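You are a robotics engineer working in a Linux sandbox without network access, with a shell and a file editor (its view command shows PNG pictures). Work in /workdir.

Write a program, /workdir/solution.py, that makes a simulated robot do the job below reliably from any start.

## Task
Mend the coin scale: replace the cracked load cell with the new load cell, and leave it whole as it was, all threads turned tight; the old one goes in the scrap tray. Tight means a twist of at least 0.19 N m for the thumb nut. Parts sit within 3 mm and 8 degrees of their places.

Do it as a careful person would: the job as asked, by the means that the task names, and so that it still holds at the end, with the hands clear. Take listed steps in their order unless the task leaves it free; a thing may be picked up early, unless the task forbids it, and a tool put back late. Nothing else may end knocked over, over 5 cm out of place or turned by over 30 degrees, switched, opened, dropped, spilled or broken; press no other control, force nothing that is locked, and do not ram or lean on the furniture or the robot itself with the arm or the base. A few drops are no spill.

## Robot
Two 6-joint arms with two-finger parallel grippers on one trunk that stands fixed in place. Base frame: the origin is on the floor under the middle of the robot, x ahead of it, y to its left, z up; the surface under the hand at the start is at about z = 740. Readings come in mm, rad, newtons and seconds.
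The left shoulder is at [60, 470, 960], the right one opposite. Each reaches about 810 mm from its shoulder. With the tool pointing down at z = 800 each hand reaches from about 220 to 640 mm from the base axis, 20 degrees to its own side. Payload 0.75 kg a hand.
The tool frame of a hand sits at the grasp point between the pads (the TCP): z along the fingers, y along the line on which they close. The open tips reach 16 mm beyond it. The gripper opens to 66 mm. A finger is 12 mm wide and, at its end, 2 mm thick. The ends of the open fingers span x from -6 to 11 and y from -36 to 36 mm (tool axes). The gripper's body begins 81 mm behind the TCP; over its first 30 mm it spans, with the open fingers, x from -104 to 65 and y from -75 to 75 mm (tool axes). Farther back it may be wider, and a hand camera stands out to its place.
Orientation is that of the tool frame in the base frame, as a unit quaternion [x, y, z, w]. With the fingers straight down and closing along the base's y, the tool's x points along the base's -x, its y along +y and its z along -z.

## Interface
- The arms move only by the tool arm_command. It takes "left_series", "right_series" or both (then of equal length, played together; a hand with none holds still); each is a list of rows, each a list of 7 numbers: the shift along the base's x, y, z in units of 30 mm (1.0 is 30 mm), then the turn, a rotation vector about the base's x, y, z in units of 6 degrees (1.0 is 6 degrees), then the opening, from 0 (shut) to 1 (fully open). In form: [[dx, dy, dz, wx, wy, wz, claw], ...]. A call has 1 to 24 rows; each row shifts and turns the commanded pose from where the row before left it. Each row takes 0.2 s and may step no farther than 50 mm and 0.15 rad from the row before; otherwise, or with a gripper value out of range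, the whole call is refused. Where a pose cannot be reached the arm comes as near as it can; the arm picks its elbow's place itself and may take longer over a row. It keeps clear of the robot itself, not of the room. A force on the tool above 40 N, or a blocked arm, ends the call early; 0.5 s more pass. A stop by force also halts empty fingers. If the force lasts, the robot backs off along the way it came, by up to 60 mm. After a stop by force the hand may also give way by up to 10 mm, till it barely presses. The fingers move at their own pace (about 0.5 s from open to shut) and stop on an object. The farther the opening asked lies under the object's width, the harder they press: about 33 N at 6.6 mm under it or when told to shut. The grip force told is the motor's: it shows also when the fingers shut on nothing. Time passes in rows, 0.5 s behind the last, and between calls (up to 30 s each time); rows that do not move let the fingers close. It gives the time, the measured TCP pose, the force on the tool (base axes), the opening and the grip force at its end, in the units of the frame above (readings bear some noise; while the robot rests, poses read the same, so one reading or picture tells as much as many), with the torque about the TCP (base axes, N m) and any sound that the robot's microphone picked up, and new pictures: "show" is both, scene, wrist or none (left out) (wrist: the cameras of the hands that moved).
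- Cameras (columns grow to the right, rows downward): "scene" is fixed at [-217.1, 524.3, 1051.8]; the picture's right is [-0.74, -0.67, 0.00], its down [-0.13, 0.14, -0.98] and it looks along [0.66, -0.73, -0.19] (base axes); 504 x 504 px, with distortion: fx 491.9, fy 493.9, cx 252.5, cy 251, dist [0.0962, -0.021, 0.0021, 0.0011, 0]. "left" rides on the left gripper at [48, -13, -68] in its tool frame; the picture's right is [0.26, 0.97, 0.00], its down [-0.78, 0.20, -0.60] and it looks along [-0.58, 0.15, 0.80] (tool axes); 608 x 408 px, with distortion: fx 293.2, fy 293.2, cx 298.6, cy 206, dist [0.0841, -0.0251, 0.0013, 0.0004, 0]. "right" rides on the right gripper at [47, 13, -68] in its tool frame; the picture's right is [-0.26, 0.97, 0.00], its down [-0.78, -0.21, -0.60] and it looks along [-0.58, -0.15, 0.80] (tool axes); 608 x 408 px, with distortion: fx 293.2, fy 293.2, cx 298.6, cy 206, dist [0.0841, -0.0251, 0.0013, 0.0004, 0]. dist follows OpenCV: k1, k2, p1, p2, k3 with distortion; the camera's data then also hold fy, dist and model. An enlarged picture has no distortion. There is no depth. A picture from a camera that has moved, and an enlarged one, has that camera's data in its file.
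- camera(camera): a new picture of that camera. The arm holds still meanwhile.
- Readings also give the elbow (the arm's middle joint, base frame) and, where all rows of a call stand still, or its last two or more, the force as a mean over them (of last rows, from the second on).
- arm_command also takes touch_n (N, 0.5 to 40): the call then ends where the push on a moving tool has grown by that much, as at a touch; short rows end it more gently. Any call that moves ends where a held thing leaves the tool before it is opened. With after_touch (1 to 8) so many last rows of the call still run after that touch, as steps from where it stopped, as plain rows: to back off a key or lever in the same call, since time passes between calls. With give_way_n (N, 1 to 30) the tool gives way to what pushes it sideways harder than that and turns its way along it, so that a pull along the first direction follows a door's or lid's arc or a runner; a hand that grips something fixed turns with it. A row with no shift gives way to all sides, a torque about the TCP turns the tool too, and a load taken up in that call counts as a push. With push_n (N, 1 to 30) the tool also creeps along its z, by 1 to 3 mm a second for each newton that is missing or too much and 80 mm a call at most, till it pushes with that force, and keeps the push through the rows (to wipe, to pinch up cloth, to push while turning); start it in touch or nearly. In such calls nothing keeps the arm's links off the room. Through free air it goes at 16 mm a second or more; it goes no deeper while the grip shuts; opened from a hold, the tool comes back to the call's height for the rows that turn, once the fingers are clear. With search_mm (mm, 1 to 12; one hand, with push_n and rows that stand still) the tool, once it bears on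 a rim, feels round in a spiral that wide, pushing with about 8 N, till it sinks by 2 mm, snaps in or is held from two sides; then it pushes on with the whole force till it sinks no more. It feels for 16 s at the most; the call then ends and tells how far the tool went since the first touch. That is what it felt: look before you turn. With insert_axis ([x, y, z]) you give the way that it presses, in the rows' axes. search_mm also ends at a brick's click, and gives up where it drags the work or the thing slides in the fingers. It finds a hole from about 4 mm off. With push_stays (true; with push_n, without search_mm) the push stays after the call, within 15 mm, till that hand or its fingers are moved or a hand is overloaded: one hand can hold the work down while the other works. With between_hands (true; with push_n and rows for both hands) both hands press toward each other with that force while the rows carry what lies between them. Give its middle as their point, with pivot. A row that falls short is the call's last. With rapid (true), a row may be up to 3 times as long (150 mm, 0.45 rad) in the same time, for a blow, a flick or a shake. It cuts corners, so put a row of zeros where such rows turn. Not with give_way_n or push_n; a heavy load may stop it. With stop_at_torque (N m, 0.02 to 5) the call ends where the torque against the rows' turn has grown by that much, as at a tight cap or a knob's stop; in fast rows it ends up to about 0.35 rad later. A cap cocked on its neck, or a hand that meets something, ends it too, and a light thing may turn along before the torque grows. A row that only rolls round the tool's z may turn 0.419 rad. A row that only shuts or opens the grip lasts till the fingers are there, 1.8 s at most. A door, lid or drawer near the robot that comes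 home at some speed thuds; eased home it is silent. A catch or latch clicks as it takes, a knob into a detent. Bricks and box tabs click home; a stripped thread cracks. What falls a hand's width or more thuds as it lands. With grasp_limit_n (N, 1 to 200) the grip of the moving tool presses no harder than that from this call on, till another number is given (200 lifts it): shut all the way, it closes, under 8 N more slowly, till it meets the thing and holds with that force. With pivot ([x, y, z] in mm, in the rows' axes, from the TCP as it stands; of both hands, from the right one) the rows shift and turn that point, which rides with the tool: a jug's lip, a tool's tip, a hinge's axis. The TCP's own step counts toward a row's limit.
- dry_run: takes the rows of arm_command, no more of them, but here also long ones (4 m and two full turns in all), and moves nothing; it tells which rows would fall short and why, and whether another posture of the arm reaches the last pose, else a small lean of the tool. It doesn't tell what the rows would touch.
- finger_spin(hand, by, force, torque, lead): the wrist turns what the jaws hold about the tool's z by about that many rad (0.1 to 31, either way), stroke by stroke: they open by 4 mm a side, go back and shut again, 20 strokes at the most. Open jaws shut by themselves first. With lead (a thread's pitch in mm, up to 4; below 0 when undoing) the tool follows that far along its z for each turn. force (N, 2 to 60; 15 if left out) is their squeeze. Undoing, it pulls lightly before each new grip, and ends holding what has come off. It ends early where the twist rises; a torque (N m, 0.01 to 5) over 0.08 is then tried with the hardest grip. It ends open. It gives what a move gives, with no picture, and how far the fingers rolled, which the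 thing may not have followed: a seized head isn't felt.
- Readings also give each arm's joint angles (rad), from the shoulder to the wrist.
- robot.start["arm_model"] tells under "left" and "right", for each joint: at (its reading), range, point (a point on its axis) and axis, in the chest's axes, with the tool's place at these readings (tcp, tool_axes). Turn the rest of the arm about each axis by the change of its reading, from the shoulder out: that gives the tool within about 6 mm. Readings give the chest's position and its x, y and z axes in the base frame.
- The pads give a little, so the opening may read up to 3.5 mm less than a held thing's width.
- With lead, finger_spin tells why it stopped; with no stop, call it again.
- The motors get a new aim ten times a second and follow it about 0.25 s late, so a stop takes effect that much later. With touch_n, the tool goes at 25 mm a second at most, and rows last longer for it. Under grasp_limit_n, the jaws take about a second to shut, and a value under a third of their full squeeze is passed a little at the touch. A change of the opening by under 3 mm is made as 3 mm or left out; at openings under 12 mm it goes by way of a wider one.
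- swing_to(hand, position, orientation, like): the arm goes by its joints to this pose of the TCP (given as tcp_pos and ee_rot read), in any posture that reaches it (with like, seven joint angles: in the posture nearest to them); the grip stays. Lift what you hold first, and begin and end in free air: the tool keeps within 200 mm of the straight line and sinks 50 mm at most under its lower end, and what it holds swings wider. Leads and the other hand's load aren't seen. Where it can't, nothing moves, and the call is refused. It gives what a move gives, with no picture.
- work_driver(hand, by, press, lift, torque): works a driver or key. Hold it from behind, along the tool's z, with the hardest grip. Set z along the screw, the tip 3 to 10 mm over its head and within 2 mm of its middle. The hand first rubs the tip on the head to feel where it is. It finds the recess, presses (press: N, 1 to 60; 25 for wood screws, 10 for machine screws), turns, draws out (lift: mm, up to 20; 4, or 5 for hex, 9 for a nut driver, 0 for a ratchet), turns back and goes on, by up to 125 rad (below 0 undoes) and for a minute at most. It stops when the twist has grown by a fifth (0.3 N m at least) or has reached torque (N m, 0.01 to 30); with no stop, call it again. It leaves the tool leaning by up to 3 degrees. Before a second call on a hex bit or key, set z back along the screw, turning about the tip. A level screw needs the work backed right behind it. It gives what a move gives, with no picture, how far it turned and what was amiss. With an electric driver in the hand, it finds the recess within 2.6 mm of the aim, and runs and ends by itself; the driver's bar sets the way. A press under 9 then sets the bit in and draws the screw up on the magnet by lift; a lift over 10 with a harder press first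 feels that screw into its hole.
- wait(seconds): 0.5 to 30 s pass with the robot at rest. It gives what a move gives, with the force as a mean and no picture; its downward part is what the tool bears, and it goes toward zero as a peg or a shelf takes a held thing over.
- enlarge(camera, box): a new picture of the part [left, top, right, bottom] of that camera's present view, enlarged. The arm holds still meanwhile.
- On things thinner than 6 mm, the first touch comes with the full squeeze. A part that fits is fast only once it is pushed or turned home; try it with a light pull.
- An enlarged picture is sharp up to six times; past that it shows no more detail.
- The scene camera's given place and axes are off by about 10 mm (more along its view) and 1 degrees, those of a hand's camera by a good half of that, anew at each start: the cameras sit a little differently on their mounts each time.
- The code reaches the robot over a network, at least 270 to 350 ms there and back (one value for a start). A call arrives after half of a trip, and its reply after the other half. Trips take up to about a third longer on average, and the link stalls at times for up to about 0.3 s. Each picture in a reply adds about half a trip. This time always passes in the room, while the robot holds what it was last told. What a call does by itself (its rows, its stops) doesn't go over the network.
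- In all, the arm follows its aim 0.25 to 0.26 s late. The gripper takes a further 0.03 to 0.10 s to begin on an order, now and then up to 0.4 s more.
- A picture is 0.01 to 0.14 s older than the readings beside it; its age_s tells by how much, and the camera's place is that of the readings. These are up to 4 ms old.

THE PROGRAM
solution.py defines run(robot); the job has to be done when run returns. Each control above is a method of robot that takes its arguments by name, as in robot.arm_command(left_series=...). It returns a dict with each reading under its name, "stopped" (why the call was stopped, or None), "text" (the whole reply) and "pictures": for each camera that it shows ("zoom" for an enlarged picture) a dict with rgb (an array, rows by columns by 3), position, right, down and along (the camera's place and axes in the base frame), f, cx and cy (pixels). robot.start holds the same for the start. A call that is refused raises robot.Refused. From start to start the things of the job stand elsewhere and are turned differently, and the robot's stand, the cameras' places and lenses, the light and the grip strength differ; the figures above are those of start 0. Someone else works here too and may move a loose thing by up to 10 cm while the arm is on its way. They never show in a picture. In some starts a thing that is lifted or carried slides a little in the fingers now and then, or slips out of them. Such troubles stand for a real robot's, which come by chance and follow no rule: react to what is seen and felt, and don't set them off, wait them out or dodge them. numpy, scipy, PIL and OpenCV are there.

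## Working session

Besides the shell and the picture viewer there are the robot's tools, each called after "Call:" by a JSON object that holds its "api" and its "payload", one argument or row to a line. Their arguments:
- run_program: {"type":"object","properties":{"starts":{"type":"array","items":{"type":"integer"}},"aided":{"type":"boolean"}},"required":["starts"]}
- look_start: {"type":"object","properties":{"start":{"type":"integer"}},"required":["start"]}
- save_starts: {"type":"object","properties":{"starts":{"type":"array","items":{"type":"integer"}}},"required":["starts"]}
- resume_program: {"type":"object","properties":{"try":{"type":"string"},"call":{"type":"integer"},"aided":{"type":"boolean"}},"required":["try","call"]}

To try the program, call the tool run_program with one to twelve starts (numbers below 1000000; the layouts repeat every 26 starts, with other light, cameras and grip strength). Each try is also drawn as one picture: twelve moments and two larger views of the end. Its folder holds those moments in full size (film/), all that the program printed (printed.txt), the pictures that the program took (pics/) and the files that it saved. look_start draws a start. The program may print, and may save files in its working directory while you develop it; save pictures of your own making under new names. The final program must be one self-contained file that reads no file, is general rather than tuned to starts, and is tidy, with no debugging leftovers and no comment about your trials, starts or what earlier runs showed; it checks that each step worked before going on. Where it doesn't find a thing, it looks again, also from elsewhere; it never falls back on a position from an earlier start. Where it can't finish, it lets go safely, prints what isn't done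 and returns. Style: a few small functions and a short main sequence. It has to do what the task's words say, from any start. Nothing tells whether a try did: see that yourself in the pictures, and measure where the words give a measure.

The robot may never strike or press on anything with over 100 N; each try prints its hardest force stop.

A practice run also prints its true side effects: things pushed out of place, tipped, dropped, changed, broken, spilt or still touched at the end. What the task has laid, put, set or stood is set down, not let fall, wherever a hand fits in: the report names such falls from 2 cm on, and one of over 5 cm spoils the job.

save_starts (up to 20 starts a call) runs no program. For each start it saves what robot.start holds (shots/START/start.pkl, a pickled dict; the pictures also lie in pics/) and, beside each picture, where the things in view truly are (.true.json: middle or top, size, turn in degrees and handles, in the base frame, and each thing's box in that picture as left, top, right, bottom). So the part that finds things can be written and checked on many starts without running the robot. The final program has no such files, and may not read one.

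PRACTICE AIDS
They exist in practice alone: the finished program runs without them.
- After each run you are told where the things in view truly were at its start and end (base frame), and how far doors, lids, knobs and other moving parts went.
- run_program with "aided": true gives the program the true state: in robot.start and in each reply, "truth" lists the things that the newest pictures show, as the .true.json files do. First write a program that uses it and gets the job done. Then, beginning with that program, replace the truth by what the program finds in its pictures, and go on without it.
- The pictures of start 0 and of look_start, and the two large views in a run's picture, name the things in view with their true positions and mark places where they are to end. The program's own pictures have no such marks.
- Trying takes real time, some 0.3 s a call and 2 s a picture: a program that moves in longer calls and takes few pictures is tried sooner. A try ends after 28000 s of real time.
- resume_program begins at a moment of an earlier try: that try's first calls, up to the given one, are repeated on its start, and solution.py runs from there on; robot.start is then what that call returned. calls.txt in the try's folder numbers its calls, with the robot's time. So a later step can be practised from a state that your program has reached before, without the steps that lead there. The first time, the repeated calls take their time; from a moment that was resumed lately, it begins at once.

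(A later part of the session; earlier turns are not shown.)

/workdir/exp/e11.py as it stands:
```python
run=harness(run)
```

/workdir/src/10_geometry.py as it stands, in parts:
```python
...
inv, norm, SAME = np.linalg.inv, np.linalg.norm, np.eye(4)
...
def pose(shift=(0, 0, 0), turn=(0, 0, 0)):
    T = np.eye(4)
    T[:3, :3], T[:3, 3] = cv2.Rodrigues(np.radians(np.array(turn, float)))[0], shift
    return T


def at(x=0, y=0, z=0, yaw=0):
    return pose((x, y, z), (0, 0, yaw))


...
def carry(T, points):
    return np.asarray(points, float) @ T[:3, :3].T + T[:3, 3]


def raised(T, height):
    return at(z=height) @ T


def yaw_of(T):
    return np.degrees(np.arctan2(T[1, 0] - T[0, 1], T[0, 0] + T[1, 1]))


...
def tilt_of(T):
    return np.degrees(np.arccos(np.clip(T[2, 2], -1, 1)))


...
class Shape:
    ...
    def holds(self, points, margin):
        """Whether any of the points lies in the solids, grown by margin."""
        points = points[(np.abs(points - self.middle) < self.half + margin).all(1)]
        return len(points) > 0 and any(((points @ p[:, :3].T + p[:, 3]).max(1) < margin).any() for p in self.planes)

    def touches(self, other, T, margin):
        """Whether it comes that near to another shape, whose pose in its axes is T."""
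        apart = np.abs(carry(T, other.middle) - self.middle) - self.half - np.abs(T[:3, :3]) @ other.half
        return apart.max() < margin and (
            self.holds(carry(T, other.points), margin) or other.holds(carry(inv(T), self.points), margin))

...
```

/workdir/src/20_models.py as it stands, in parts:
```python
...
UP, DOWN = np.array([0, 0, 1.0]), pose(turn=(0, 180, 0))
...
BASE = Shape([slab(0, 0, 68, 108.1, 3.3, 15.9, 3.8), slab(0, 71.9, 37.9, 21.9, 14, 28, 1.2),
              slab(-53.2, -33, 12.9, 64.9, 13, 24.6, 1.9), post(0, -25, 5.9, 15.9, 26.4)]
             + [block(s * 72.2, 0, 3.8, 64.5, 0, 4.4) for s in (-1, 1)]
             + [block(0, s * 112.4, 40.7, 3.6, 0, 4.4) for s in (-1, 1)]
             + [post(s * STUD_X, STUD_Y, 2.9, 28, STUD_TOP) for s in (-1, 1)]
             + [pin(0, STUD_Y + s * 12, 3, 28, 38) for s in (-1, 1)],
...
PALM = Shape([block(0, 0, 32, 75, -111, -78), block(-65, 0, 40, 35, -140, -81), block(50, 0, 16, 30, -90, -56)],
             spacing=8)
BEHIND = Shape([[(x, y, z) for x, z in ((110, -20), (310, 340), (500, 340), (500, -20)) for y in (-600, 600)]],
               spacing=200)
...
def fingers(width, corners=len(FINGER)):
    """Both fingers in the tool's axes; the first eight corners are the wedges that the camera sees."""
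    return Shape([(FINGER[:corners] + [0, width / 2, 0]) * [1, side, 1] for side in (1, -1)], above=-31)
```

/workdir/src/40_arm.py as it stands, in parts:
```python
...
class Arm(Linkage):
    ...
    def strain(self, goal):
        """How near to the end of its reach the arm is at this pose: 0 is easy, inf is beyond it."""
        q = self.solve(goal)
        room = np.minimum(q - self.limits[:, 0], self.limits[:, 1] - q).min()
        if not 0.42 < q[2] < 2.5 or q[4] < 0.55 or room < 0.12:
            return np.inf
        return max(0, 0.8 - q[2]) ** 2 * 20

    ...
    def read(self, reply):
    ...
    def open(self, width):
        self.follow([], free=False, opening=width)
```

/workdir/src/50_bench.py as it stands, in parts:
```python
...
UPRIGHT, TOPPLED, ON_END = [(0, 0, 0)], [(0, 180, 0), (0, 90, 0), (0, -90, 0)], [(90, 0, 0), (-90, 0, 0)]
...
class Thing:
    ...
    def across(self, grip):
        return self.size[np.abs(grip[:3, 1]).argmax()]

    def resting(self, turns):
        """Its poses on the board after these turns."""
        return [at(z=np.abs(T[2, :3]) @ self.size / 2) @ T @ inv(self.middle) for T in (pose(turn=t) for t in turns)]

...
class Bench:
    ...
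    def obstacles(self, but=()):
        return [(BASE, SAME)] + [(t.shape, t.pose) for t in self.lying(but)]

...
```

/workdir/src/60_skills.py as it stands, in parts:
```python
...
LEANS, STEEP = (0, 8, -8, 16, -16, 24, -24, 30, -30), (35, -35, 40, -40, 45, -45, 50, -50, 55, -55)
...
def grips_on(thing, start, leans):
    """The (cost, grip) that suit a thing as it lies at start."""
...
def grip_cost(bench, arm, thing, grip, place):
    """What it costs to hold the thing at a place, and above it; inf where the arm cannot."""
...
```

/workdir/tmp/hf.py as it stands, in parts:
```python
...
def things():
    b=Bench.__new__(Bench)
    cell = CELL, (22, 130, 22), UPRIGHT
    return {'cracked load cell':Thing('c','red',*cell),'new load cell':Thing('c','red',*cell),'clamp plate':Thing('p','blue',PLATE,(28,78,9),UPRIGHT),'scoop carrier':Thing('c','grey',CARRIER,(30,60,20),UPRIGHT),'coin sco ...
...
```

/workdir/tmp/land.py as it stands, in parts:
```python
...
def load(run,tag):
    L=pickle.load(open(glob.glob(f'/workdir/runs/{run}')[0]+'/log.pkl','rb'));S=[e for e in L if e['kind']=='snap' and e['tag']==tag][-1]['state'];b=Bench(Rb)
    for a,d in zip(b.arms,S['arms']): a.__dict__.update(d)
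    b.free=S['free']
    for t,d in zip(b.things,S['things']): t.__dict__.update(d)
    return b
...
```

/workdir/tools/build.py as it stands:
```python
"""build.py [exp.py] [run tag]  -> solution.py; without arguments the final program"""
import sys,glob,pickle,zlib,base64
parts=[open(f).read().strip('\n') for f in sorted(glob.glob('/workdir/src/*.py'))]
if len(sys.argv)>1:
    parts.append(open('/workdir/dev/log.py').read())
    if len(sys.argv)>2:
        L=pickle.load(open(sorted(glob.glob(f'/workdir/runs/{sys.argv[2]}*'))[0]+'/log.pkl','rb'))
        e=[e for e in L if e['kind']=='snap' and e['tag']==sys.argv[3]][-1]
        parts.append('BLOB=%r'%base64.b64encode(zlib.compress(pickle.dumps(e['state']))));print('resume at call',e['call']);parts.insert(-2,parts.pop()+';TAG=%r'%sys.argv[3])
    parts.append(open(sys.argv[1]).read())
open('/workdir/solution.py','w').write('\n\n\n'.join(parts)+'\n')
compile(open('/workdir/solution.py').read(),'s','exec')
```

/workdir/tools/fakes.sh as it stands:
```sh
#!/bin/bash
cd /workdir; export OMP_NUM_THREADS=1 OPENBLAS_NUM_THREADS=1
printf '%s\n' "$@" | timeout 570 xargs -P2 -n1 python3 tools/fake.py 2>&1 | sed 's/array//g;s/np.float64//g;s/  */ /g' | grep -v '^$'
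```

```bash
cd /workdir && cat src/70_nuts.py src/80_main.py
```

```text
# ---------------------------------------------------------------- turning the nuts

# Torques (N m): for the first nut alone, for both, and what the joints' friction adds to a reading.
SNUG, TIGHT, FRICTION = 0.15, 0.28, 0.12


class Spinner:
    """Turns a nut on its stud, stroke by stroke, with the arm and the lean that allow the longest strokes."""

    def __init__(self, bench, nut):
        self.bench, self.nut, self.yaw, best = bench, nut, None, -np.inf
        for lean, arm in product((0, 8, 14, 20, 26), bench.arms):
            grip = grip_on(nut, 0, 0, lean)
            if best < 330 - 3 * lean:
                fine = ''.join('01'[int(grip_cost(bench, arm, nut, grip, nut.seat @ at(yaw=yaw)) < 2.5)]
                               for yaw in range(0, 360, 10)) * 2
                run = max(fine.split('0'), key=len)
                span = min(10 * len(run) - 10, 320)
                if span >= 40 and span - 3 * lean > best:
                    best, self.arm, self.grip, self.span, self.lean = span - 3 * lean, arm, grip, span, lean
                    self.middle = 10 * fine.index(run) + 5 * len(run) - 5
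        if best == -np.inf:
            raise Trouble('neither hand can turn the thumb nut')

    @property
    def height(self):
        return self.nut.pose[2, 3] - self.nut.seat[2, 3]

    def hand(self, yaw):
        return self.nut.seat @ at(0, 0, self.height, yaw) @ self.grip

    def swing(self, angle, step, down=0, **options):
        """Turn the hand about the stud, in steps of that many degrees; gives the reason for a stop."""
        arm, path = self.arm, [self.arm.q]
        off = np.clip(gap(self.hand(self.yaw), arm.now)[2], -1.5, 2)
        for t in np.linspace(0, 1, int(abs(angle) / step) + 2)[1:]:
            goal = raised(self.hand(self.yaw + t * angle), off - down * min(1, 4 * t))
            path.append(arm.solve(goal) if self.lean else arm.solve_fine(goal))
        stop = arm.follow(path[1:], free=bool(options.get('opening')), **options)
        done = norm(np.array(path) - arm.q, axis=1).argmin() / (len(path) - 1)
        self.yaw += done * angle
        self.yaw += yaw_of(arm.now @ inv(self.hand(self.yaw)))
        self.bench.jolt(0.4)
        return stop

    def spot(self, photo):
        """See how high the nut stands over its seat; tells whether it is on its stud."""
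        if not self.bench.spot(self.arm, photo, self.nut, self.nut.pose, ON_STUD):
            return False
        self.nut.pose = raised(self.nut.seat, self.height)
        return True

    def measure(self, photo):
        if not self.spot(photo):
            self.nut.lose('is not on its stud')

    def regrip(self, start):
        """Bring the open fingers round the nut, at the yaw where a stroke starts."""
        if self.yaw is None:
            self.nut.pose, self.nut.seated = raised(self.nut.seat, self.height), False
            reach_for(self.bench, self.arm, self.nut, at(yaw=start) @ self.grip, self.measure)
        else:
            self.swing(start - self.yaw, 12 if self.lean else 24, opening=self.nut.width + 12)
            self.measure(self.bench.look(self.arm))
            self.arm.trim(self.hand(start), 1.6, 2)
        self.yaw = start

    def stroke(self, angle, step, down, torque):
        """Grip the nut and turn it clockwise; tells whether it has stood up to that torque."""
        self.arm.open(0)
        check_grip(self.arm, self.nut)
        stop = self.swing(-angle, step, down, stop_at_torque=torque)
        return 'torque' in stop if stop else self.arm.twist > torque + FRICTION

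    def leave(self):
        self.arm.move(above(self.nut, self.arm.now, 10), pace=12, opening=self.nut.width + 12)
        self.measure(self.bench.look(self.arm))
        self.yaw = None

    def undo(self):
        """Turn the nut off its thread and lift it off the stud."""
        turns = self.height / PITCH
        for _ in range(4 + 3600 // self.span):
            self.regrip(self.middle - self.span / 2)
            if turns < THREAD - 0.5:
                turns = np.clip(turns, self.height / PITCH - 0.7, self.height / PITCH + 0.7)
            end = self.yaw + min(self.span, 360 * (THREAD + 0.6 - turns))
            turns += (end - self.yaw) / 360
            if self.height < 0.8:
                self.swing(30, 5, opening=0)
            self.swing(end - self.yaw, 9 if self.lean else 24, 1.5 * (turns > THREAD - 0.5),
                       opening=0 if self.arm.opening else None)
            check_grip(self.arm, self.nut)
            if turns > THREAD - 0.4 and (not self.spot(self.bench.look(self.arm)) or turns > THREAD + 0.5
                                         or self.height > THREAD + 1.3):
                self.nut.pose = self.nut.pose @ at(yaw=self.yaw)
                return lift(self.bench, self.arm, self.nut)
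        raise Trouble('the thumb nut did not come undone')

    def fetch(self, yaw):
        """Take the loose nut with the grip that turns it, near that yaw; where it lies badly, move it first."""
        bench, arm, nut = self.bench, self.arm, self.nut
        for _ in range(3):
            places = [(abs(turn) / 200, at(*nut.pose[:3, 3], yaw - turn)) for turn in range(-40, 320, 20)]
            place = best_place(bench, arm, nut, self.grip, places)[1]
            if place is not None and tilt_of(nut.pose) < 10:
                nut.pose = place
                return take(bench, arm, nut, self.grip)
            place = best_place(bench, arm, nut, self.grip, parking(bench, nut, [self.middle]))[1]
            bring(bench, nut, [(0, place)] if place is not None else [])
        nut.lose('does not lie where it can be taken')

    def put_on(self):
        """Set the nut on its stud, and start it on the thread with the same grip."""
        bench, arm, nut, start = self.bench, self.arm, self.nut, self.middle + self.span / 2
        self.fetch(start)
        seat = nut.seat @ at(0, 0, THREAD, start)
        hover(bench, arm, nut, seat, nut.depth + 14)
        insert(bench, arm, nut, seat)
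        usual, self.grip = self.grip, inv(nut.pose)
        nut.pose, nut.holder, self.yaw = raised(nut.seat, THREAD), None, start
        self.swing(-self.span, 8, 3)
        self.grip = usual

    def run_down(self):
        """Turn the nut down till it is just short of the plate, which one nut alone would tip."""
        for _ in range(4 + 3600 // self.span):
            self.regrip(self.middle + self.span / 2)
            left = 360 * (self.height - 0.4) / PITCH
            if left < 70 or self.stroke(min(left, self.span), 9 if self.lean or left < 540 else 24,
                                        2.5 if self.height > THREAD - 1 else 1, TIGHT) and left < 540:
                return self.leave()
        raise Trouble('the thumb nut did not run down its thread')

    def tighten(self, torque):
        """Turn the nut till it stops the hand; gives how far it went. Each stroke asks a little less, as pads may slip."""
        angle = min(self.span, 110)
        for turned in range(0, 900, angle):
            self.regrip(self.middle + angle / 2)
            if self.stroke(angle, 5, 0.5, torque * (1 - turned / 4000)):
                turned += self.middle + angle / 2 - self.yaw
                self.leave()
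                return turned
        raise Trouble('the thumb nut did not get tight')
# ---------------------------------------------------------------- the steps of the job

def on_stud(nut):
    return norm(gap(nut.seat, nut.pose)[:2]) < 3 and nut.pose[2, 3] < STUD_TOP and tilt_of(nut.pose) < 15


def put_aside(bench, thing):
    if thing.height(thing.pose) > 8 or BASE.touches(thing.shape, thing.pose, 10):
        bring(bench, thing, parking(bench, thing, [yaw_of(thing.seat)]))


def unscrew(bench, nut):
    if not on_stud(nut):
        return put_aside(bench, nut)
    spinner = Spinner(bench, nut)
    spinner.undo()
    park(bench, spinner.arm, nut, spinner.middle + np.array([0, -60, 60]))


def in_tray(bench, cell):
    x, y, z = np.abs(carry(inv(levelled(bench.tray.pose)) @ cell.pose, CELL.corners[0])).max(0)
    return x < 50 and y < 95 and z < 42


def scrap(bench, cell):
    if not in_tray(bench, cell):
        bring(bench, cell, [(0, levelled(bench.tray.pose) @ IN_TRAY @ at(yaw=yaw) @ rest)
                            for yaw, rest in product((0, 180), cell.resting(UPRIGHT + TOPPLED))], lay_in_tray)
    if not in_tray(bench, cell):
        raise Trouble(f'the {cell.name} does not lie in the tray')


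def refit(bench, thing):
    if not thing.sits:
        bring(bench, thing, [(0, thing.seat)], seat_on)
    thing.snug()


def screw_on(bench, nut):
    spinner = Spinner(bench, nut)
    if not on_stud(nut):
        spinner.put_on()
    spinner.run_down()


def tighten(bench, *nuts):
    """Tighten the nuts in turn, till one stays put after the other's turn."""
    spinners = [Spinner(bench, nut) for nut in nuts]
    spinners[0].tighten(SNUG)
    for count in range(1, 7):
        if spinners[count % 2].tighten(TIGHT) < 35 and count > 1:
            break
    if any(abs(spinner.height) > 2.2 for spinner in spinners):
        raise Trouble('the thumb nuts do not sit tight on the plate')
    for nut in nuts:
        nut.seated = True


def lift_off(arm):
    """Open the fingers a little and draw them up."""
    arm.move(raised(arm.now, 30), pace=15, opening=arm.width + 10)


def attempt(bench, step, *things):
    """Do a step; after a trouble, empty the hands, find what is lost and do it again."""
    for count in range(6):
        try:
            for arm in bench.arms if count else ():
                for thing in bench.load(arm):
                    draw_up(bench, arm, thing, 15)
                    park(bench, arm, thing)
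                    thing.lost = True
                if arm.now[2, 3] < 130:
                    lift_off(arm)
            for thing in bench.things:
                if thing.lost:
                    search(bench, thing)
            return step(bench, *things)
        except Trouble as trouble:
            print(f'Trouble: {trouble}.')
    raise Trouble('a step keeps failing')


def withdraw(bench):
    """Set down whatever is still held, and take the hands clear."""
    for arm in bench.arms:
        if bench.load(arm):
            arm.move(raised(arm.now, -carry(arm.now, hand_points(bench, arm))[:, 2].min()), pace=5, touch_n=8)
            lift_off(arm)
        rest(arm)


def run(robot):
    bench = Bench(robot)
    near, far = bench.nuts
    steps = [('take off the scoop', put_aside, bench.scoop), ('take off the carrier', put_aside, bench.carrier),
             ('undo one nut', unscrew, near), ('undo the other nut', unscrew, far),
             ('take off the plate', put_aside, bench.plate), ('scrap the cracked cell', scrap, bench.old),
             ('fit the new cell', refit, bench.new), ('fit the plate', refit, bench.plate),
             ('screw on one nut', screw_on, far), ('screw on the other nut', screw_on, near),
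             ('tighten the nuts', tighten, near, far), ('fit the carrier', refit, bench.carrier),
             ('fit the scoop', refit, bench.scoop)]
    try:
        survey(bench)
        while steps:
            attempt(bench, *steps[0][1:])
            del steps[0]
    except (Trouble, robot.Refused) as trouble:
        print(f'Stopped: {trouble}. Not done:', ', '.join(step[0] for step in steps))
    withdraw(bench)
```

```bash
cd /workdir && python3 tools/build.py exp/e11.py && time tools/fakes.sh 0 2 | cut -c1-200 | tail -20
```

```text
Trouble: the scoop carrier does not sit right.
0 OK 993s calls 475 cpu 8 max 0 [(-0.09), (-0.08)]
2 OK 1192s calls 574 cpu 14 max 5 [(-0.08), (-0.08)]
real	0m14.794s
user	0m23.388s
sys	0m0.142s
```

```bash
cd /workdir && cat tmp/land.py && cat exp/e11.py exp/e12.py && ls runs | tail -15 && cat tools/runlib.py | head -60
```

```text
exec(open('/workdir/tools/dev.py').read())
import time
class Rb:
    start=pickle.load(open('/workdir/shots/0/start.pkl','rb'))
def load(run,tag):
    L=pickle.load(open(glob.glob(f'/workdir/runs/{run}')[0]+'/log.pkl','rb'));S=[e for e in L if e['kind']=='snap' and e['tag']==tag][-1]['state'];b=Bench(Rb)
    for a,d in zip(b.arms,S['arms']): a.__dict__.update(d)
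    b.free=S['free']
    for t,d in zip(b.things,S['things']): t.__dict__.update(d)
    return b
rng=np.random.default_rng(int(sys.argv[1]))
def sample(b,t):
    while True:
        k=rng.choice(4,p=[.6,.4,0,0] if t.shape in(NUT,PLATE) else [.7,.3,0,0] if t.shape is SCOOP else [.55,.15,.15,.15]);rest=t.resting(UPRIGHT+TOPPLED)[k]
        x,y=rng.uniform(-90,90),rng.uniform(-130,140);z=15.9 if abs(x)<66 and abs(y)<106 else 0
        P=at(x,y,z,rng.uniform(0,360))@rest
        if not any(s.touches(t.shape,inv(T)@raised(P,0.6),0) for s,T in b.obstacles([t])): return P,k
if __name__=='__main__':
  cases={'nut3':('s2',3),'nut9':('s8',4),'nut10':('s9',3),'plate8':('s7',2),'carrier':('s11',5),'cell':('s6',1)}
  for run in sys.argv[2:]:
    for name,(tag,i) in cases.items():
        b=load(run,tag);t=b.things[i];bad=[];n=8;t0=time.time()
        for _ in range(n):
            t.pose,k=sample(b,t);t.seated=t.lost=False;P=t.pose
            places=parking(b,t,[0,90,180,270]) if t.shape is NUT else [(0,t.seat)]
            try: route(b,t,places)
            except Trouble: bad.append((*(P@t.middle)[:3,3].round().astype(int).tolist(),int(yaw_of(P)),int(k)))
        print(run,name,len(bad),'/',n,bad,'%.0fs'%(time.time()-t0),flush=True)
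run=harness(run)
MAXT,MAXS=7,1900
NT=[0]
class Cut(Exception): pass
_tr0=Trouble.__init__
def _tr1(s,*a):
    _tr0(s,*a);NT[0]+=1
    if NT[0]>=MAXT: raise Cut('too many troubles')
Trouble.__init__=_tr1
_fo=Arm.follow
def _fo1(arm,*a,**k):
    if CALL[1]>MAXS: raise Cut('time')
    return _fo(arm,*a,**k)
Arm.follow=_fo1
run=harness(run)
027_start74
027_start75
028_start64
029_start76
029_start77
029_start78
029_start79
029_start80
029_start81
029_start82
029_start83
029_start84
029_start85
029_start86
029_start88
exec(open('/workdir/tools/dev.py').read())
def loadrun(r):
    d=sorted(glob.glob(f'/workdir/runs/{r}*'))[0];L=pickle.load(open(d+'/log.pkl','rb'))
    shots=[e['call'] for e in L if e['kind']=='shot'];fs=sorted([f for f in glob.glob(d+'/pics/*.png') if not os.path.basename(f).startswith('000_')],key=lambda f:int(os.path.basename(f).split('_')[0]))
    files=dict(zip(shots,fs[len(fs)-len(shots):]))
    looks={e['call']:e for e in L if e['kind']=='look'}
    return L,files,looks
def pic(files,c): return loadpic(files[c][:-4])
```

```bash
cd /workdir && cat > tmp/landmap.py <<'E'
import sys
a=sys.argv[1:];sys.argv=['x','0']
exec(open('/workdir/tmp/land.py').read().split("if __name__")[0])
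run,tag,i,k=a[0],a[1],int(a[2]),int(a[3])
b=load(run,tag);t=b.things[i];rest=t.resting(UPRIGHT+TOPPLED)[k]
print(run,tag,t.name,k,'scale in base',inv(b.arms[0].base)[:3,3].round(),round(yaw_of(inv(b.arms[0].base))))
for x in range(100,-81,-12):
    row=''
    for y in range(140,-41,-10):
        z=28 if abs(x)<36 and 52<y<92 else 15.9 if abs(x)<66 and abs(y)<106 else 0
        P=at(x,y,z,7)@rest
        if any(s.touches(t.shape,inv(T)@raised(P,0.6),0) for s,T in b.obstacles([t])): row+='#';continue
        t.pose=P;t.seated=t.lost=False
        ok='X'
        for (c,g),arm in product(sorted(grips_on(t,P,LEANS+STEEP),key=lambda g:g[0]),b.arms):
            if grip_cost(b,arm,t,g,P)<np.inf: ok='.' if 180-tilt_of(P@g)<31 else 's';break
        row+=ok
    print('%4d'%x,row,flush=True)
E
export OMP_NUM_THREADS=1 OPENBLAS_NUM_THREADS=1
(timeout 500 python3 tmp/landmap.py 029_start78 s2 3 0 > tmp/m1.txt 2>&1 &  timeout 500 python3 tmp/landmap.py 029_start79 s2 3 0 > tmp/m2.txt 2>&1; wait); paste tmp/m1.txt tmp/m2.txt
```

```text
029_start78 s2 thumb nut 0 scale in base [475. -30. 749.] 1	029_start79 s2 thumb nut 0 scale in base [499.  74. 749.] -2
 100 ...........s.......	 100 ...........sXXXXXXX
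  88 ....XXX..XXXXXX....	  88 .....XXX.XXXXXXXXXX
  76 ...################	  76 ...################
  64 ..##...............	  64 ..##...............
  52 ..##.....X.........	  52 ..##...............
  40 ..#########XXX.....	  40 ..#########X...XX..
  28 ..###.#####XXXXXX..	  28 ..###.#####XXXXXX..
  16 ..#################	  16 ###################
   4 ..#################	   4 ###################
  -8 ..#################	  -8 ###################
 -20 ..#################	 -20 ###################
 -32 ..###.#############	 -32 ..###.#############
 -44 ..#################	 -44 ..#################
 -56 ..##......#########	 -56 ..##......#########
 -68 ..#################	 -68 ..#################
 -80 ....###############	 -80 ....###############
```

```bash
cd /workdir && cat > tmp/why.py <<'E'
import sys
a=sys.argv[1:];sys.argv=['x','0']
exec(open('/workdir/tmp/land.py').read().split("if __name__")[0])
run,tag,i,k=a[0],a[1],int(a[2]),int(a[3]);x,y,z,yaw=map(float,a[4:8])
b=load(run,tag);t=b.things[i];rest=t.resting(UPRIGHT+TOPPLED)[k]
for o in b.things: print(o.name,o.pose[:3,3].round(),o.seated,end='; ')
print()
P=at(x,y,z,yaw)@rest;t.pose=P;t.seated=t.lost=False
names={id(BASE):'base'}|{id(o.shape):o.name.split()[-1] for o in b.things}
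def depth(part,shape,T):
    for m in (3,1.5,0,-1,-2,-3,-4,-6,-9):
        if not part.touches(shape,T,m): return m
    return -12
for c,g in sorted(grips_on(t,P,(0,8,-8,16,-16,24,-24)),key=lambda g:g[0])[:int(a[8])]:
    T=P@g;out=[]
    for nm,part in (('f',fingers(min(66,t.across(g)+7))),('p',PALM)):
        for s,Q in b.obstacles([t]):
            d=depth(part,s,inv(T)@Q)
            if d<3: out.append(f'{nm}:{names[id(s)]}{d}')
        if BEHIND.holds(carry(T,part.points),-45): out.append(nm+':behind')
    print(round(c,1),'yaw',round(yaw_of(T@inv(DOWN))),'tilt',round(180-tilt_of(T)),[round(arm.strain(raised(T,45)),1) for arm in b.arms],out)
E
export OMP_NUM_THREADS=1; python3 tmp/why.py 029_start78 s2 3 0 28 -10 15.9 7 40
```

```text
cracked load cell [ 0. 27. 28.] True; new load cell [-111.  243.    4.] False; clamp plate [ 0. 72. 50.] True; thumb nut [-28.  72.  59.] True; thumb nut [28. 72. 59.] True; scoop carrier [  -3. -280.   -1.] False; coin scoop [   6. -184.   -1.] False; scrap tray [-116. -250.   -1.] False; 
0.0 yaw 7 tilt 0 [inf, inf] ['f:base1.5', 'f:cell-3']
0.0 yaw 37 tilt 0 [inf, inf] ['f:base1.5', 'f:cell-12']
0.0 yaw 67 tilt 0 [inf, inf] ['f:base1.5', 'f:cell-9']
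0.0 yaw 97 tilt 0 [inf, inf] ['f:base1.5', 'f:cell-12']
0.0 yaw 127 tilt 0 [inf, inf] ['f:base1.5', 'f:cell-12']
0.0 yaw 157 tilt 0 [inf, inf] ['f:base1.5', 'f:cell-6']
0.0 yaw -173 tilt 0 [inf, inf] ['f:base1.5', 'f:cell0']
0.0 yaw -143 tilt 0 [inf, inf] ['f:base1.5', 'f:cell-9']
0.0 yaw -113 tilt 0 [inf, inf] ['f:base1.5', 'f:cell-12']
0.0 yaw -83 tilt 0 [inf, inf] ['f:base1.5', 'f:cell-12']
0.0 yaw -53 tilt 0 [inf, inf] ['f:base1.5', 'f:cell-12']
0.0 yaw -23 tilt 0 [inf, inf] ['f:base1.5', 'f:cell-9']
0.8 yaw 7 tilt 8 [inf, np.float64(2.9)] ['f:base1.5', 'f:cell-6']
0.8 yaw 37 tilt 8 [inf, np.float64(1.8)] ['f:base1.5', 'f:cell-12']
0.8 yaw 67 tilt 8 [inf, np.float64(2.2)] ['f:base1.5', 'f:cell-9']
0.8 yaw 97 tilt 8 [inf, inf] ['f:base0', 'f:cell-12']
0.8 yaw 127 tilt 8 [inf, inf] ['f:base1.5', 'f:cell-9']
0.8 yaw 157 tilt 8 [inf, inf] ['f:base1.5', 'f:cell-2']
0.8 yaw -173 tilt 8 [inf, inf] ['f:base1.5']
0.8 yaw -143 tilt 8 [inf, inf] ['f:base1.5', 'f:cell-6']
0.8 yaw -113 tilt 8 [inf, inf] ['f:base1.5', 'f:cell-12']
0.8 yaw -83 tilt 8 [inf, inf] ['f:base1.5', 'f:cell-12']
0.8 yaw -53 tilt 8 [inf, inf] ['f:base1.5', 'f:cell-9']
0.8 yaw -23 tilt 8 [inf, inf] ['f:base1.5', 'f:cell-9']
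0.8 yaw 7 tilt 8 [inf, inf] ['f:base1.5', 'f:cell0']
0.8 yaw 37 tilt 8 [inf, inf] ['f:base1.5', 'f:cell-9']
0.8 yaw 67 tilt 8 [inf, inf] ['f:base1.5', 'f:cell-12']
0.8 yaw 97 tilt 8 [inf, inf] ['f:base1.5', 'f:cell-12']
0.8 yaw 127 tilt 8 [inf, inf] ['f:base1.5', 'f:cell-12']
0.8 yaw 157 tilt 8 [inf, inf] ['f:base1.5', 'f:cell-9']
0.8 yaw -173 tilt 8 [inf, inf] ['f:base1.5', 'f:cell-4']
0.8 yaw -143 tilt 8 [inf, inf] ['f:base1.5', 'f:cell-12']
0.8 yaw -113 tilt 8 [inf, np.float64(1.8)] ['f:base1.5', 'f:cell-12']
0.8 yaw -83 tilt 8 [inf, inf] ['f:base1.5', 'f:cell-12']
0.8 yaw -53 tilt 8 [inf, inf] ['f:base1.5', 'f:cell-12']
0.8 yaw -23 tilt 8 [inf, inf] ['f:base1.5', 'f:cell-6']
1.6 yaw 7 tilt 16 [inf, np.float64(0.3)] ['f:base1.5', 'f:cell-9']
1.6 yaw 37 tilt 16 [inf, 0] ['f:base1.5', 'f:cell-12']
1.6 yaw 67 tilt 16 [inf, np.float64(0.0)] ['f:base1.5', 'f:cell-9']
1.6 yaw 97 tilt 16 [inf, np.float64(1.1)] ['f:base0', 'f:cell-12']
```

```bash
cd /workdir && cat > tmp/landmap2.py <<'E'
import sys
a=sys.argv[1:];sys.argv=['x','0']
exec(open('/workdir/tmp/land.py').read().split("if __name__")[0])
run,tag,i,k=a[0],a[1],int(a[2]),int(a[3])
b=load(run,tag);t=b.things[i];rest=t.resting(UPRIGHT+TOPPLED)[k]
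def ok_(arm,g,P,lift,m):
    T=P@g
    if T[2,2]>-0.55 or arm.strain(raised(T,lift))==np.inf: return False
    for part,margin in ((fingers(min(t.across(g)+7,66)),m),(PALM,3)):
        pts=carry(T,part.points)
        if BEHIND.holds(pts,-45) or any(part.touches(s,inv(T)@Q,margin) for s,Q in b.obstacles([t])): return False
    return True
print(run,tag,t.name,k,inv(b.arms[0].base)[:3,3].round())
h0=t.holds;h1=[(0,a,0) for a in range(0,360,10)]
for x in (100,88,52,46,40,34,28,25):
    row=''
    for y in range(110,-41,-10):
        z=28 if abs(x)<36 and 52<y<92 else 15.9 if abs(x)<66 and abs(y)<106 else 0
        P=at(x,y,z,7)@rest
        if any(s.touches(t.shape,inv(T)@raised(P,0.6),0) for s,T in b.obstacles([t])): row+='#';continue
        t.pose=P;t.seated=t.lost=False
        ok='X'
        for sym,h,lift,m in (('.',h0,45,-1),('l',h0,20,-1),('y',h1,20,-1),('m',h1,20,-3)):
            t.holds=h
            if any(ok_(arm,g,P,lift,m) for (c,g),arm in product(sorted(grips_on(t,P,LEANS+STEEP),key=lambda g:g[0]),b.arms)): ok=sym;break
        row+=ok
    print('%4d'%x,row,flush=True)
E
export OMP_NUM_THREADS=1 OPENBLAS_NUM_THREADS=1
(timeout 550 python3 tmp/landmap2.py 029_start78 s2 3 0 > tmp/m1.txt 2>&1 &  timeout 550 python3 tmp/landmap2.py 029_start79 s2 3 0 > tmp/m2.txt 2>&1; wait); paste tmp/m1.txt tmp/m2.txt
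```

```text
029_start78 s2 thumb nut 0 [475. -30. 749.]	029_start79 s2 thumb nut 0 [499.  74. 749.]
 100 ................	 100 .........XXXXXXX
  88 .yyy..XXXXXy....	  88 ..yyy.mmmXXXXXXX
  52 #.....y.........	  52 #...............
  46 #######.........	  46 #######.........
  40 ########mml.....	  40 ########m...yy..
  34 ##.#####XXmmy...	  34 ##.#####X.ymyy..
  28 ##.#####XXXXXy..	  28 ##.#####XmmXXX..
  25 ##.#####XXXXXm..	  25 ##.#####XXXXXX..
```

```bash
cd /workdir && cp -r src old/src_k && python3 tools/build.py && wc -l solution.py && md5sum solution.py && grep -n "open(\|pickle\|truth\|import \|print(" solution.py | grep -v "arm.open\|def open" ; python3 -m pyflakes solution.py 2>&1 | head; df -h /workdir | tail -1
```

```text
1632 solution.py
b3b643336901c88bc1db480a04772edd  solution.py
5:import copy
6:from functools import lru_cache
7:from itertools import islice, product
9:import cv2
10:import numpy as np
11:from scipy.spatial import ConvexHull
12:from scipy.spatial.transform import Rotation
1602:            print(f'Trouble: {trouble}.')
1631:        print(f'Stopped: {trouble}. Not done:', ', '.join(step[0] for step in steps))
python3.13: No module named pyflakes
/dev/vda        252G  6.4G   75G   8% /
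```

Call:
{"api": "run_program", "payload": {
  "starts": [87,89,90,91,92,93,94,95,96,97,98,99],
  "aided": false
}}

```text
start 87: the program ran to its end; ended at 1033 s after 482 calls; force stops 0; side effects: none; picture: runs/030_start87/film.png
truly, at the start (base frame, mm): new load cell middle [402.0, 184.0, 765.0], turned 163.0 degrees; clamp plate middle [458.0, 52.0, 803.0], turned -90.0 degrees; coin scoop middle [458.0, -45.0, 825.0], turned -90.0 degrees; thumb nut middle [430.0, 52.0, 814.0], turned -90.0 degrees; thumb nut middle [486.0, 52.0, 814.0], turned -90.0 degrees; cracked load cell middle [458.0, 7.0, 793.0], turned -90.0 degrees; scrap top [343.0, -270.0, 753.0], turned -90.0 degrees; scrap tray middle [343.0, -270.0, 764.0], turned -90.0 degrees; repair job board middle [413.0, -20.0, 747.0], turned -90.0 degrees; coin scale base middle [458.0, -20.0, 783.0], turned -90.0 degrees; leaflet middle [680.0, 52.0, 873.0], turned -88.0 degrees
truly, at the end (base frame, mm): new load cell middle [459.0, 7.0, 793.0], turned -90.0 degrees; clamp plate middle [459.0, 52.0, 803.0], turned -90.0 degrees; coin scoop middle [460.0, -44.0, 825.0], turned -90.0 degrees; thumb nut middle [431.0, 52.0, 814.0], turned -34.0 degrees; thumb nut middle [487.0, 52.0, 815.0], turned 99.0 degrees; cracked load cell middle [345.0, -269.0, 769.0], turned -90.0 degrees; scrap top [344.0, -270.0, 753.0], turned -90.0 degrees; scrap tray middle [344.0, -270.0, 764.0], turned -90.0 degrees

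start 89: the program ran to its end; ended at 1211 s after 582 calls; force stops 0; side effects: none; picture: runs/030_start89/film.png
truly, at the start (base frame, mm): new load cell middle [422.0, 205.0, 765.0], turned -155.0 degrees; clamp plate middle [458.0, 52.0, 803.0], turned -90.0 degrees; scoop carrier middle [458.0, -45.0, 809.0], turned -90.0 degrees; coin scoop middle [458.0, -45.0, 825.0], turned -90.0 degrees; thumb nut middle [430.0, 52.0, 814.0], turned -90.0 degrees; thumb nut middle [486.0, 52.0, 814.0], turned -90.0 degrees; cracked load cell middle [458.0, 7.0, 793.0], turned -90.0 degrees; scrap top [343.0, -270.0, 753.0], turned -90.0 degrees; scrap tray middle [343.0, -270.0, 764.0], turned -90.0 degrees; repair job board middle [413.0, -20.0, 747.0], turned -90.0 degrees; coin scale base middle [458.0, -20.0, 783.0], turned -90.0 degrees
truly, at the end (base frame, mm): new load cell middle [458.0, 6.0, 793.0], turned -90.0 degrees; clamp plate middle [457.0, 51.0, 803.0], turned -89.0 degrees; coin scoop middle [459.0, -45.0, 825.0], turned -89.0 degrees; thumb nut middle [429.0, 51.0, 814.0], turned 24.0 degrees; thumb nut middle [486.0, 52.0, 815.0], turned -129.0 degrees; cracked load cell middle [344.0, -271.0, 769.0], turned -90.0 degrees; scrap top [344.0, -270.0, 753.0], turned -90.0 degrees; scrap tray middle [344.0, -270.0, 764.0], turned -90.0 degrees
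Trouble: the clamp plate is not in the fingers.

start 90: the program ran to its end; ended at 938 s after 465 calls; force stops 0; side effects: none; picture: runs/030_start90/film.png
truly, at the start (base frame, mm): new load cell middle [426.0, 277.0, 765.0], turned -121.0 degrees; clamp plate middle [458.0, 102.0, 803.0], turned -90.0 degrees; scoop carrier middle [458.0, 5.0, 809.0], turned -90.0 degrees; coin scoop middle [458.0, 5.0, 825.0], turned -90.0 degrees; thumb nut middle [430.0, 102.0, 814.0], turned -90.0 degrees; thumb nut middle [486.0, 102.0, 814.0], turned -90.0 degrees; cracked load cell middle [458.0, 57.0, 793.0], turned -90.0 degrees; scrap top [343.0, -220.0, 753.0], turned -90.0 degrees; coin scale base middle [458.0, 30.0, 783.0], turned -90.0 degrees; repair job board middle [413.0, 30.0, 747.0], turned -90.0 degrees; scrap tray middle [343.0, -220.0, 764.0], turned -90.0 degrees; leaflet middle [707.0, 129.0, 873.0], turned -97.0 degrees
truly, at the end (base frame, mm): new load cell middle [459.0, 56.0, 793.0], turned -90.0 degrees; clamp plate middle [459.0, 102.0, 803.0], turned -90.0 degrees; scoop carrier middle [459.0, 4.0, 809.0], turned -89.0 degrees; coin scoop middle [460.0, 4.0, 825.0], turned -89.0 degrees; thumb nut middle [431.0, 102.0, 814.0], turned 80.0 degrees; thumb nut middle [487.0, 102.0, 814.0], turned 68.0 degrees; cracked load cell middle [346.0, -223.0, 769.0], turned -90.0 degrees; scrap top [343.0, -220.0, 753.0], turned -90.0 degrees; scrap tray middle [343.0, -220.0, 764.0], turned -90.0 degrees
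Trouble: the scoop carrier is not in the fingers.

start 91: the program ran to its end; ended at 919 s after 363 calls; force stops 0; side effects: none; picture: runs/030_start91/film.png
truly, at the start (base frame, mm): new load cell middle [433.0, 312.0, 765.0], turned -21.0 degrees; clamp plate middle [458.0, 152.0, 803.0], turned -90.0 degrees; coin scoop middle [458.0, 55.0, 825.0], turned -90.0 degrees; thumb nut middle [430.0, 152.0, 814.0], turned -90.0 degrees; thumb nut middle [486.0, 152.0, 814.0], turned -90.0 degrees; cracked load cell middle [458.0, 107.0, 793.0], turned -90.0 degrees; scrap top [343.0, -170.0, 753.0], turned -90.0 degrees; scrap tray middle [343.0, -170.0, 764.0], turned -90.0 degrees; repair job board middle [413.0, 80.0, 747.0], turned -90.0 degrees; coin scale base middle [458.0, 80.0, 783.0], turned -90.0 degrees; leaflet middle [709.0, 136.0, 873.0], turned -97.0 degrees
truly, at the end (base frame, mm): new load cell middle [458.0, 107.0, 793.0], turned -90.0 degrees; clamp plate middle [458.0, 152.0, 804.0], turned -90.0 degrees; scoop carrier middle [445.0, 231.0, 759.0], turned -90.0 degrees; coin scoop middle [328.0, 142.0, 762.0], turned -91.0 degrees; thumb nut middle [502.0, 233.0, 755.0], turned 143.0 degrees; thumb nut middle [358.0, 221.0, 755.0], turned 64.0 degrees; cracked load cell middle [343.0, -170.0, 769.0], turned -90.0 degrees; scrap top [343.0, -170.0, 753.0], turned -90.0 degrees; scrap tray middle [343.0, -170.0, 764.0], turned -90.0 degrees
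Trouble: the clamp plate is not in the fingers.
Trouble: the thumb nut is not in the fingers.
Trouble: the thumb nut lies where neither hand can move it.
Trouble: the thumb nut lies where neither hand can move it.
Trouble: the thumb nut lies where neither hand can move it.
Trouble: the thumb nut lies where neither hand can move it.
Trouble: the thumb nut lies where neither hand can move it.
Stopped: a step keeps failing. Not done: screw on one nut, screw on the other nut, tighten the nuts, fit the carrier, fit the scoop

start 92: the program ran to its end; ended at 1059 s after 532 calls; force stops 0; side effects: none; picture: runs/030_start92/film.png
truly, at the start (base frame, mm): new load cell middle [366.0, 206.0, 769.0], turned -115.0 degrees; clamp plate middle [458.0, 52.0, 803.0], turned -90.0 degrees; scoop carrier middle [458.0, -45.0, 809.0], turned -90.0 degrees; coin scoop middle [458.0, -45.0, 825.0], turned -90.0 degrees; thumb nut middle [430.0, 52.0, 814.0], turned -90.0 degrees; thumb nut middle [486.0, 52.0, 814.0], turned -90.0 degrees; cracked load cell middle [458.0, 7.0, 793.0], turned -90.0 degrees; scrap top [343.0, -270.0, 753.0], turned -90.0 degrees; coin scale base middle [458.0, -20.0, 783.0], turned -90.0 degrees; repair job board middle [413.0, -20.0, 747.0], turned -90.0 degrees; scrap tray middle [343.0, -270.0, 764.0], turned -90.0 degrees; leaflet middle [681.0, -34.0, 873.0], turned -87.0 degrees
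truly, at the end (base frame, mm): new load cell middle [457.0, 8.0, 793.0], turned -90.0 degrees; clamp plate middle [457.0, 53.0, 803.0], turned -89.0 degrees; coin scoop middle [459.0, -44.0, 825.0], turned -90.0 degrees; thumb nut middle [429.0, 53.0, 814.0], turned 78.0 degrees; thumb nut middle [485.0, 53.0, 814.0], turned 63.0 degrees; cracked load cell middle [342.0, -289.0, 769.0], turned -87.0 degrees; scrap top [347.0, -286.0, 753.0], turned -91.0 degrees; scrap tray middle [347.0, -286.0, 764.0], turned -91.0 degrees

start 93: the program ran to its end; ended at 1075 s after 517 calls; force stops 0; side effects: none; picture: runs/030_start93/film.png
truly, at the start (base frame, mm): new load cell middle [328.0, 215.0, 771.0], turned -90.0 degrees; clamp plate middle [458.0, 52.0, 803.0], turned -90.0 degrees; scoop carrier middle [458.0, -45.0, 809.0], turned -90.0 degrees; coin scoop middle [458.0, -45.0, 825.0], turned -90.0 degrees; thumb nut middle [430.0, 52.0, 814.0], turned -90.0 degrees; thumb nut middle [486.0, 52.0, 814.0], turned -90.0 degrees; cracked load cell middle [458.0, 7.0, 793.0], turned -90.0 degrees; scrap top [343.0, -270.0, 753.0], turned -90.0 degrees; coin scale base middle [458.0, -20.0, 783.0], turned -90.0 degrees; scrap tray middle [343.0, -270.0, 764.0], turned -90.0 degrees; repair job board middle [413.0, -20.0, 747.0], turned -90.0 degrees; leaflet middle [713.0, -26.0, 873.0], turned -87.0 degrees; duster middle [718.0, -348.0, 761.0], its own corners [[657.0, -375.0, 741.0], [623.0, -299.0, 744.0], [732.0, -399.0, 782.0], [773.0, -432.0, 741.0]], 21% lying open
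truly, at the end (base frame, mm): new load cell middle [459.0, 6.0, 793.0], turned -89.0 degrees; clamp plate middle [458.0, 51.0, 803.0], turned -90.0 degrees; coin scoop middle [460.0, -45.0, 826.0], turned -90.0 degrees; thumb nut middle [430.0, 51.0, 814.0], turned 18.0 degrees; thumb nut middle [486.0, 52.0, 815.0], turned 131.0 degrees; cracked load cell middle [345.0, -271.0, 769.0], turned -91.0 degrees; scrap top [344.0, -270.0, 753.0], turned -90.0 degrees; scrap tray middle [344.0, -270.0, 764.0], turned -90.0 degrees
Trouble: the coin scoop does not lie as it did.

start 94: the program ran to its end; ended at 1133 s after 540 calls; force stops 0; side effects: none; picture: runs/030_start94/film.png
truly, at the start (base frame, mm): new load cell middle [416.0, 202.0, 765.0], turned -179.0 degrees; clamp plate middle [458.0, 52.0, 803.0], turned -90.0 degrees; coin scoop middle [458.0, -45.0, 825.0], turned -90.0 degrees; thumb nut middle [430.0, 52.0, 814.0], turned -90.0 degrees; thumb nut middle [486.0, 52.0, 814.0], turned -90.0 degrees; cracked load cell middle [458.0, 7.0, 793.0], turned -90.0 degrees; scrap top [343.0, -270.0, 753.0], turned -90.0 degrees; coin scale base middle [458.0, -20.0, 783.0], turned -90.0 degrees; repair job board middle [413.0, -20.0, 747.0], turned -90.0 degrees; scrap tray middle [343.0, -270.0, 764.0], turned -90.0 degrees; leaflet middle [708.0, 80.0, 873.0], turned -93.0 degrees
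truly, at the end (base frame, mm): new load cell middle [457.0, 8.0, 793.0], turned -89.0 degrees; clamp plate middle [457.0, 52.0, 803.0], turned -90.0 degrees; coin scoop middle [458.0, -43.0, 825.0], turned -90.0 degrees; thumb nut middle [429.0, 53.0, 814.0], turned 24.0 degrees; thumb nut middle [485.0, 53.0, 815.0], turned -174.0 degrees; cracked load cell middle [341.0, -267.0, 769.0], turned 90.0 degrees; scrap top [344.0, -269.0, 753.0], turned -90.0 degrees; scrap tray middle [344.0, -269.0, 764.0], turned -90.0 degrees
Trouble: the thumb nut does not lie as it did.

start 95: the program ran to its end; ended at 1459 s after 680 calls; force stops 0; side effects: none; picture: runs/030_start95/film.png
truly, at the start (base frame, mm): new load cell middle [401.0, 155.0, 765.0], turned 83.0 degrees; clamp plate middle [458.0, 2.0, 803.0], turned -90.0 degrees; coin scoop middle [458.0, -95.0, 825.0], turned -90.0 degrees; thumb nut middle [430.0, 2.0, 814.0], turned -90.0 degrees; thumb nut middle [486.0, 2.0, 814.0], turned -90.0 degrees; cracked load cell middle [458.0, -43.0, 793.0], turned -90.0 degrees; scrap top [343.0, -320.0, 753.0], turned -90.0 degrees; scrap tray middle [343.0, -320.0, 764.0], turned -90.0 degrees; coin scale base middle [458.0, -70.0, 783.0], turned -90.0 degrees; repair job board middle [413.0, -70.0, 747.0], turned -90.0 degrees; leaflet middle [689.0, -4.0, 873.0], turned -86.0 degrees
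truly, at the end (base frame, mm): new load cell middle [459.0, -43.0, 793.0], turned -90.0 degrees; clamp plate middle [459.0, 2.0, 803.0], turned -89.0 degrees; coin scoop middle [460.0, -95.0, 825.0], turned -91.0 degrees; thumb nut middle [431.0, 2.0, 814.0], turned 24.0 degrees; thumb nut middle [487.0, 2.0, 814.0], turned 142.0 degrees; cracked load cell middle [344.0, -322.0, 769.0], turned -91.0 degrees; scrap top [344.0, -319.0, 753.0], turned -90.0 degrees; scrap tray middle [344.0, -319.0, 764.0], turned -90.0 degrees

start 96: the program ran to its end; ended at 1209 s after 572 calls; force stops 0; side effects: none; picture: runs/030_start96/film.png
truly, at the start (base frame, mm): new load cell middle [323.0, 197.0, 771.0], turned -69.0 degrees; clamp plate middle [458.0, 52.0, 803.0], turned -90.0 degrees; scoop carrier middle [458.0, -45.0, 809.0], turned -90.0 degrees; coin scoop middle [458.0, -45.0, 825.0], turned -90.0 degrees; thumb nut middle [430.0, 52.0, 814.0], turned -90.0 degrees; thumb nut middle [486.0, 52.0, 814.0], turned -90.0 degrees; cracked load cell middle [458.0, 7.0, 793.0], turned -90.0 degrees; scrap top [343.0, -270.0, 753.0], turned -90.0 degrees; scrap tray middle [343.0, -270.0, 764.0], turned -90.0 degrees; repair job board middle [413.0, -20.0, 747.0], turned -90.0 degrees; coin scale base middle [458.0, -20.0, 783.0], turned -90.0 degrees
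truly, at the end (base frame, mm): new load cell middle [457.0, 8.0, 793.0], turned -89.0 degrees; clamp plate middle [456.0, 53.0, 803.0], turned -89.0 degrees; coin scoop middle [459.0, -43.0, 825.0], turned -89.0 degrees; thumb nut middle [428.0, 53.0, 814.0], turned -108.0 degrees; thumb nut middle [484.0, 54.0, 814.0], turned 78.0 degrees; cracked load cell middle [344.0, -270.0, 769.0], turned -90.0 degrees; scrap tray middle [343.0, -269.0, 764.0], turned -90.0 degrees
Trouble: the clamp plate is not in the fingers.
Trouble: the thumb nut does not lie as it did.
Trouble: the coin scoop is not in the fingers.

start 97: the program ran to its end; ended at 1253 s after 589 calls; force stops 0; side effects: none; picture: runs/030_start97/film.png
truly, at the start (base frame, mm): new load cell middle [472.0, 97.0, 765.0], turned -106.0 degrees; clamp plate middle [508.0, -48.0, 803.0], turned -90.0 degrees; scoop carrier middle [508.0, -145.0, 809.0], turned -90.0 degrees; coin scoop middle [508.0, -145.0, 825.0], turned -90.0 degrees; thumb nut middle [480.0, -48.0, 814.0], turned -90.0 degrees; thumb nut middle [536.0, -48.0, 814.0], turned -90.0 degrees; cracked load cell middle [508.0, -93.0, 793.0], turned -90.0 degrees; scrap top [393.0, -370.0, 753.0], turned -90.0 degrees; scrap tray middle [393.0, -370.0, 764.0], turned -90.0 degrees; repair job board middle [463.0, -120.0, 747.0], turned -90.0 degrees; coin scale base middle [508.0, -120.0, 783.0], turned -90.0 degrees; leaflet middle [751.0, -117.0, 873.0], turned -83.0 degrees
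truly, at the end (base frame, mm): new load cell middle [508.0, -92.0, 793.0], turned -90.0 degrees; clamp plate middle [507.0, -47.0, 803.0], turned -90.0 degrees; scoop carrier middle [509.0, -143.0, 809.0], turned -90.0 degrees; coin scoop middle [509.0, -143.0, 825.0], turned -90.0 degrees; thumb nut middle [480.0, -47.0, 814.0], turned 15.0 degrees; thumb nut middle [536.0, -47.0, 814.0], turned 176.0 degrees; cracked load cell middle [393.0, -371.0, 769.0], turned -90.0 degrees; scrap top [395.0, -369.0, 753.0], turned -90.0 degrees; scrap tray middle [395.0, -369.0, 764.0], turned -90.0 degrees

start 98: the program ran to its end; ended at 1447 s after 685 calls; force stops 0; side effects: none; picture: runs/030_start98/film.png
truly, at the start (base frame, mm): new load cell middle [421.0, 140.0, 765.0], turned -56.0 degrees; clamp plate middle [458.0, 2.0, 803.0], turned -90.0 degrees; coin scoop middle [458.0, -95.0, 825.0], turned -90.0 degrees; thumb nut middle [430.0, 2.0, 814.0], turned -90.0 degrees; thumb nut middle [486.0, 2.0, 814.0], turned -90.0 degrees; cracked load cell middle [458.0, -43.0, 793.0], turned -90.0 degrees; scrap top [343.0, -320.0, 753.0], turned -90.0 degrees; scrap tray middle [343.0, -320.0, 764.0], turned -90.0 degrees; coin scale base middle [458.0, -70.0, 783.0], turned -90.0 degrees; repair job board middle [413.0, -70.0, 747.0], turned -90.0 degrees; leaflet middle [724.0, -99.0, 873.0], turned -92.0 degrees
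truly, at the end (base frame, mm): new load cell middle [460.0, -44.0, 793.0], turned -90.0 degrees; clamp plate middle [460.0, 1.0, 803.0], turned 90.0 degrees; scoop carrier middle [460.0, -96.0, 809.0], turned -91.0 degrees; coin scoop middle [460.0, -95.0, 825.0], turned -91.0 degrees; thumb nut middle [432.0, 1.0, 814.0], turned 107.0 degrees; thumb nut middle [488.0, 1.0, 814.0], turned 40.0 degrees; cracked load cell middle [343.0, -321.0, 769.0], turned -91.0 degrees; scrap top [344.0, -321.0, 753.0], turned -90.0 degrees; scrap tray middle [344.0, -321.0, 764.0], turned -90.0 degrees
Trouble: the clamp plate is not in the fingers.
Trouble: the new load cell does not lie as it did.

start 99: the program ran to its end; ended at 965 s after 468 calls; force stops 0; side effects: none; picture: runs/030_start99/film.png
truly, at the start (base frame, mm): new load cell middle [400.0, 270.0, 765.0], turned -156.0 degrees; clamp plate middle [458.0, 102.0, 803.0], turned -90.0 degrees; coin scoop middle [458.0, 5.0, 825.0], turned -90.0 degrees; thumb nut middle [430.0, 102.0, 814.0], turned -90.0 degrees; thumb nut middle [486.0, 102.0, 814.0], turned -90.0 degrees; cracked load cell middle [458.0, 57.0, 793.0], turned -90.0 degrees; scrap top [343.0, -220.0, 753.0], turned -90.0 degrees; scrap tray middle [343.0, -220.0, 764.0], turned -90.0 degrees; coin scale base middle [458.0, 30.0, 783.0], turned -90.0 degrees; repair job board middle [413.0, 30.0, 747.0], turned -90.0 degrees; leaflet middle [708.0, 24.0, 873.0], turned -93.0 degrees
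truly, at the end (base frame, mm): new load cell middle [459.0, 55.0, 793.0], turned -90.0 degrees; clamp plate middle [460.0, 100.0, 803.0], turned -90.0 degrees; scoop carrier middle [459.0, 4.0, 809.0], turned -91.0 degrees; coin scoop middle [460.0, 4.0, 825.0], turned -91.0 degrees; thumb nut middle [432.0, 101.0, 814.0], turned 43.0 degrees; thumb nut middle [488.0, 101.0, 815.0], turned -177.0 degrees; cracked load cell middle [342.0, -221.0, 769.0], turned 90.0 degrees; scrap top [343.0, -220.0, 753.0], turned -90.0 degrees; scrap tray middle [343.0, -220.0, 764.0], turned -90.0 degrees
Trouble: the scoop carrier does not lie as it did.
```

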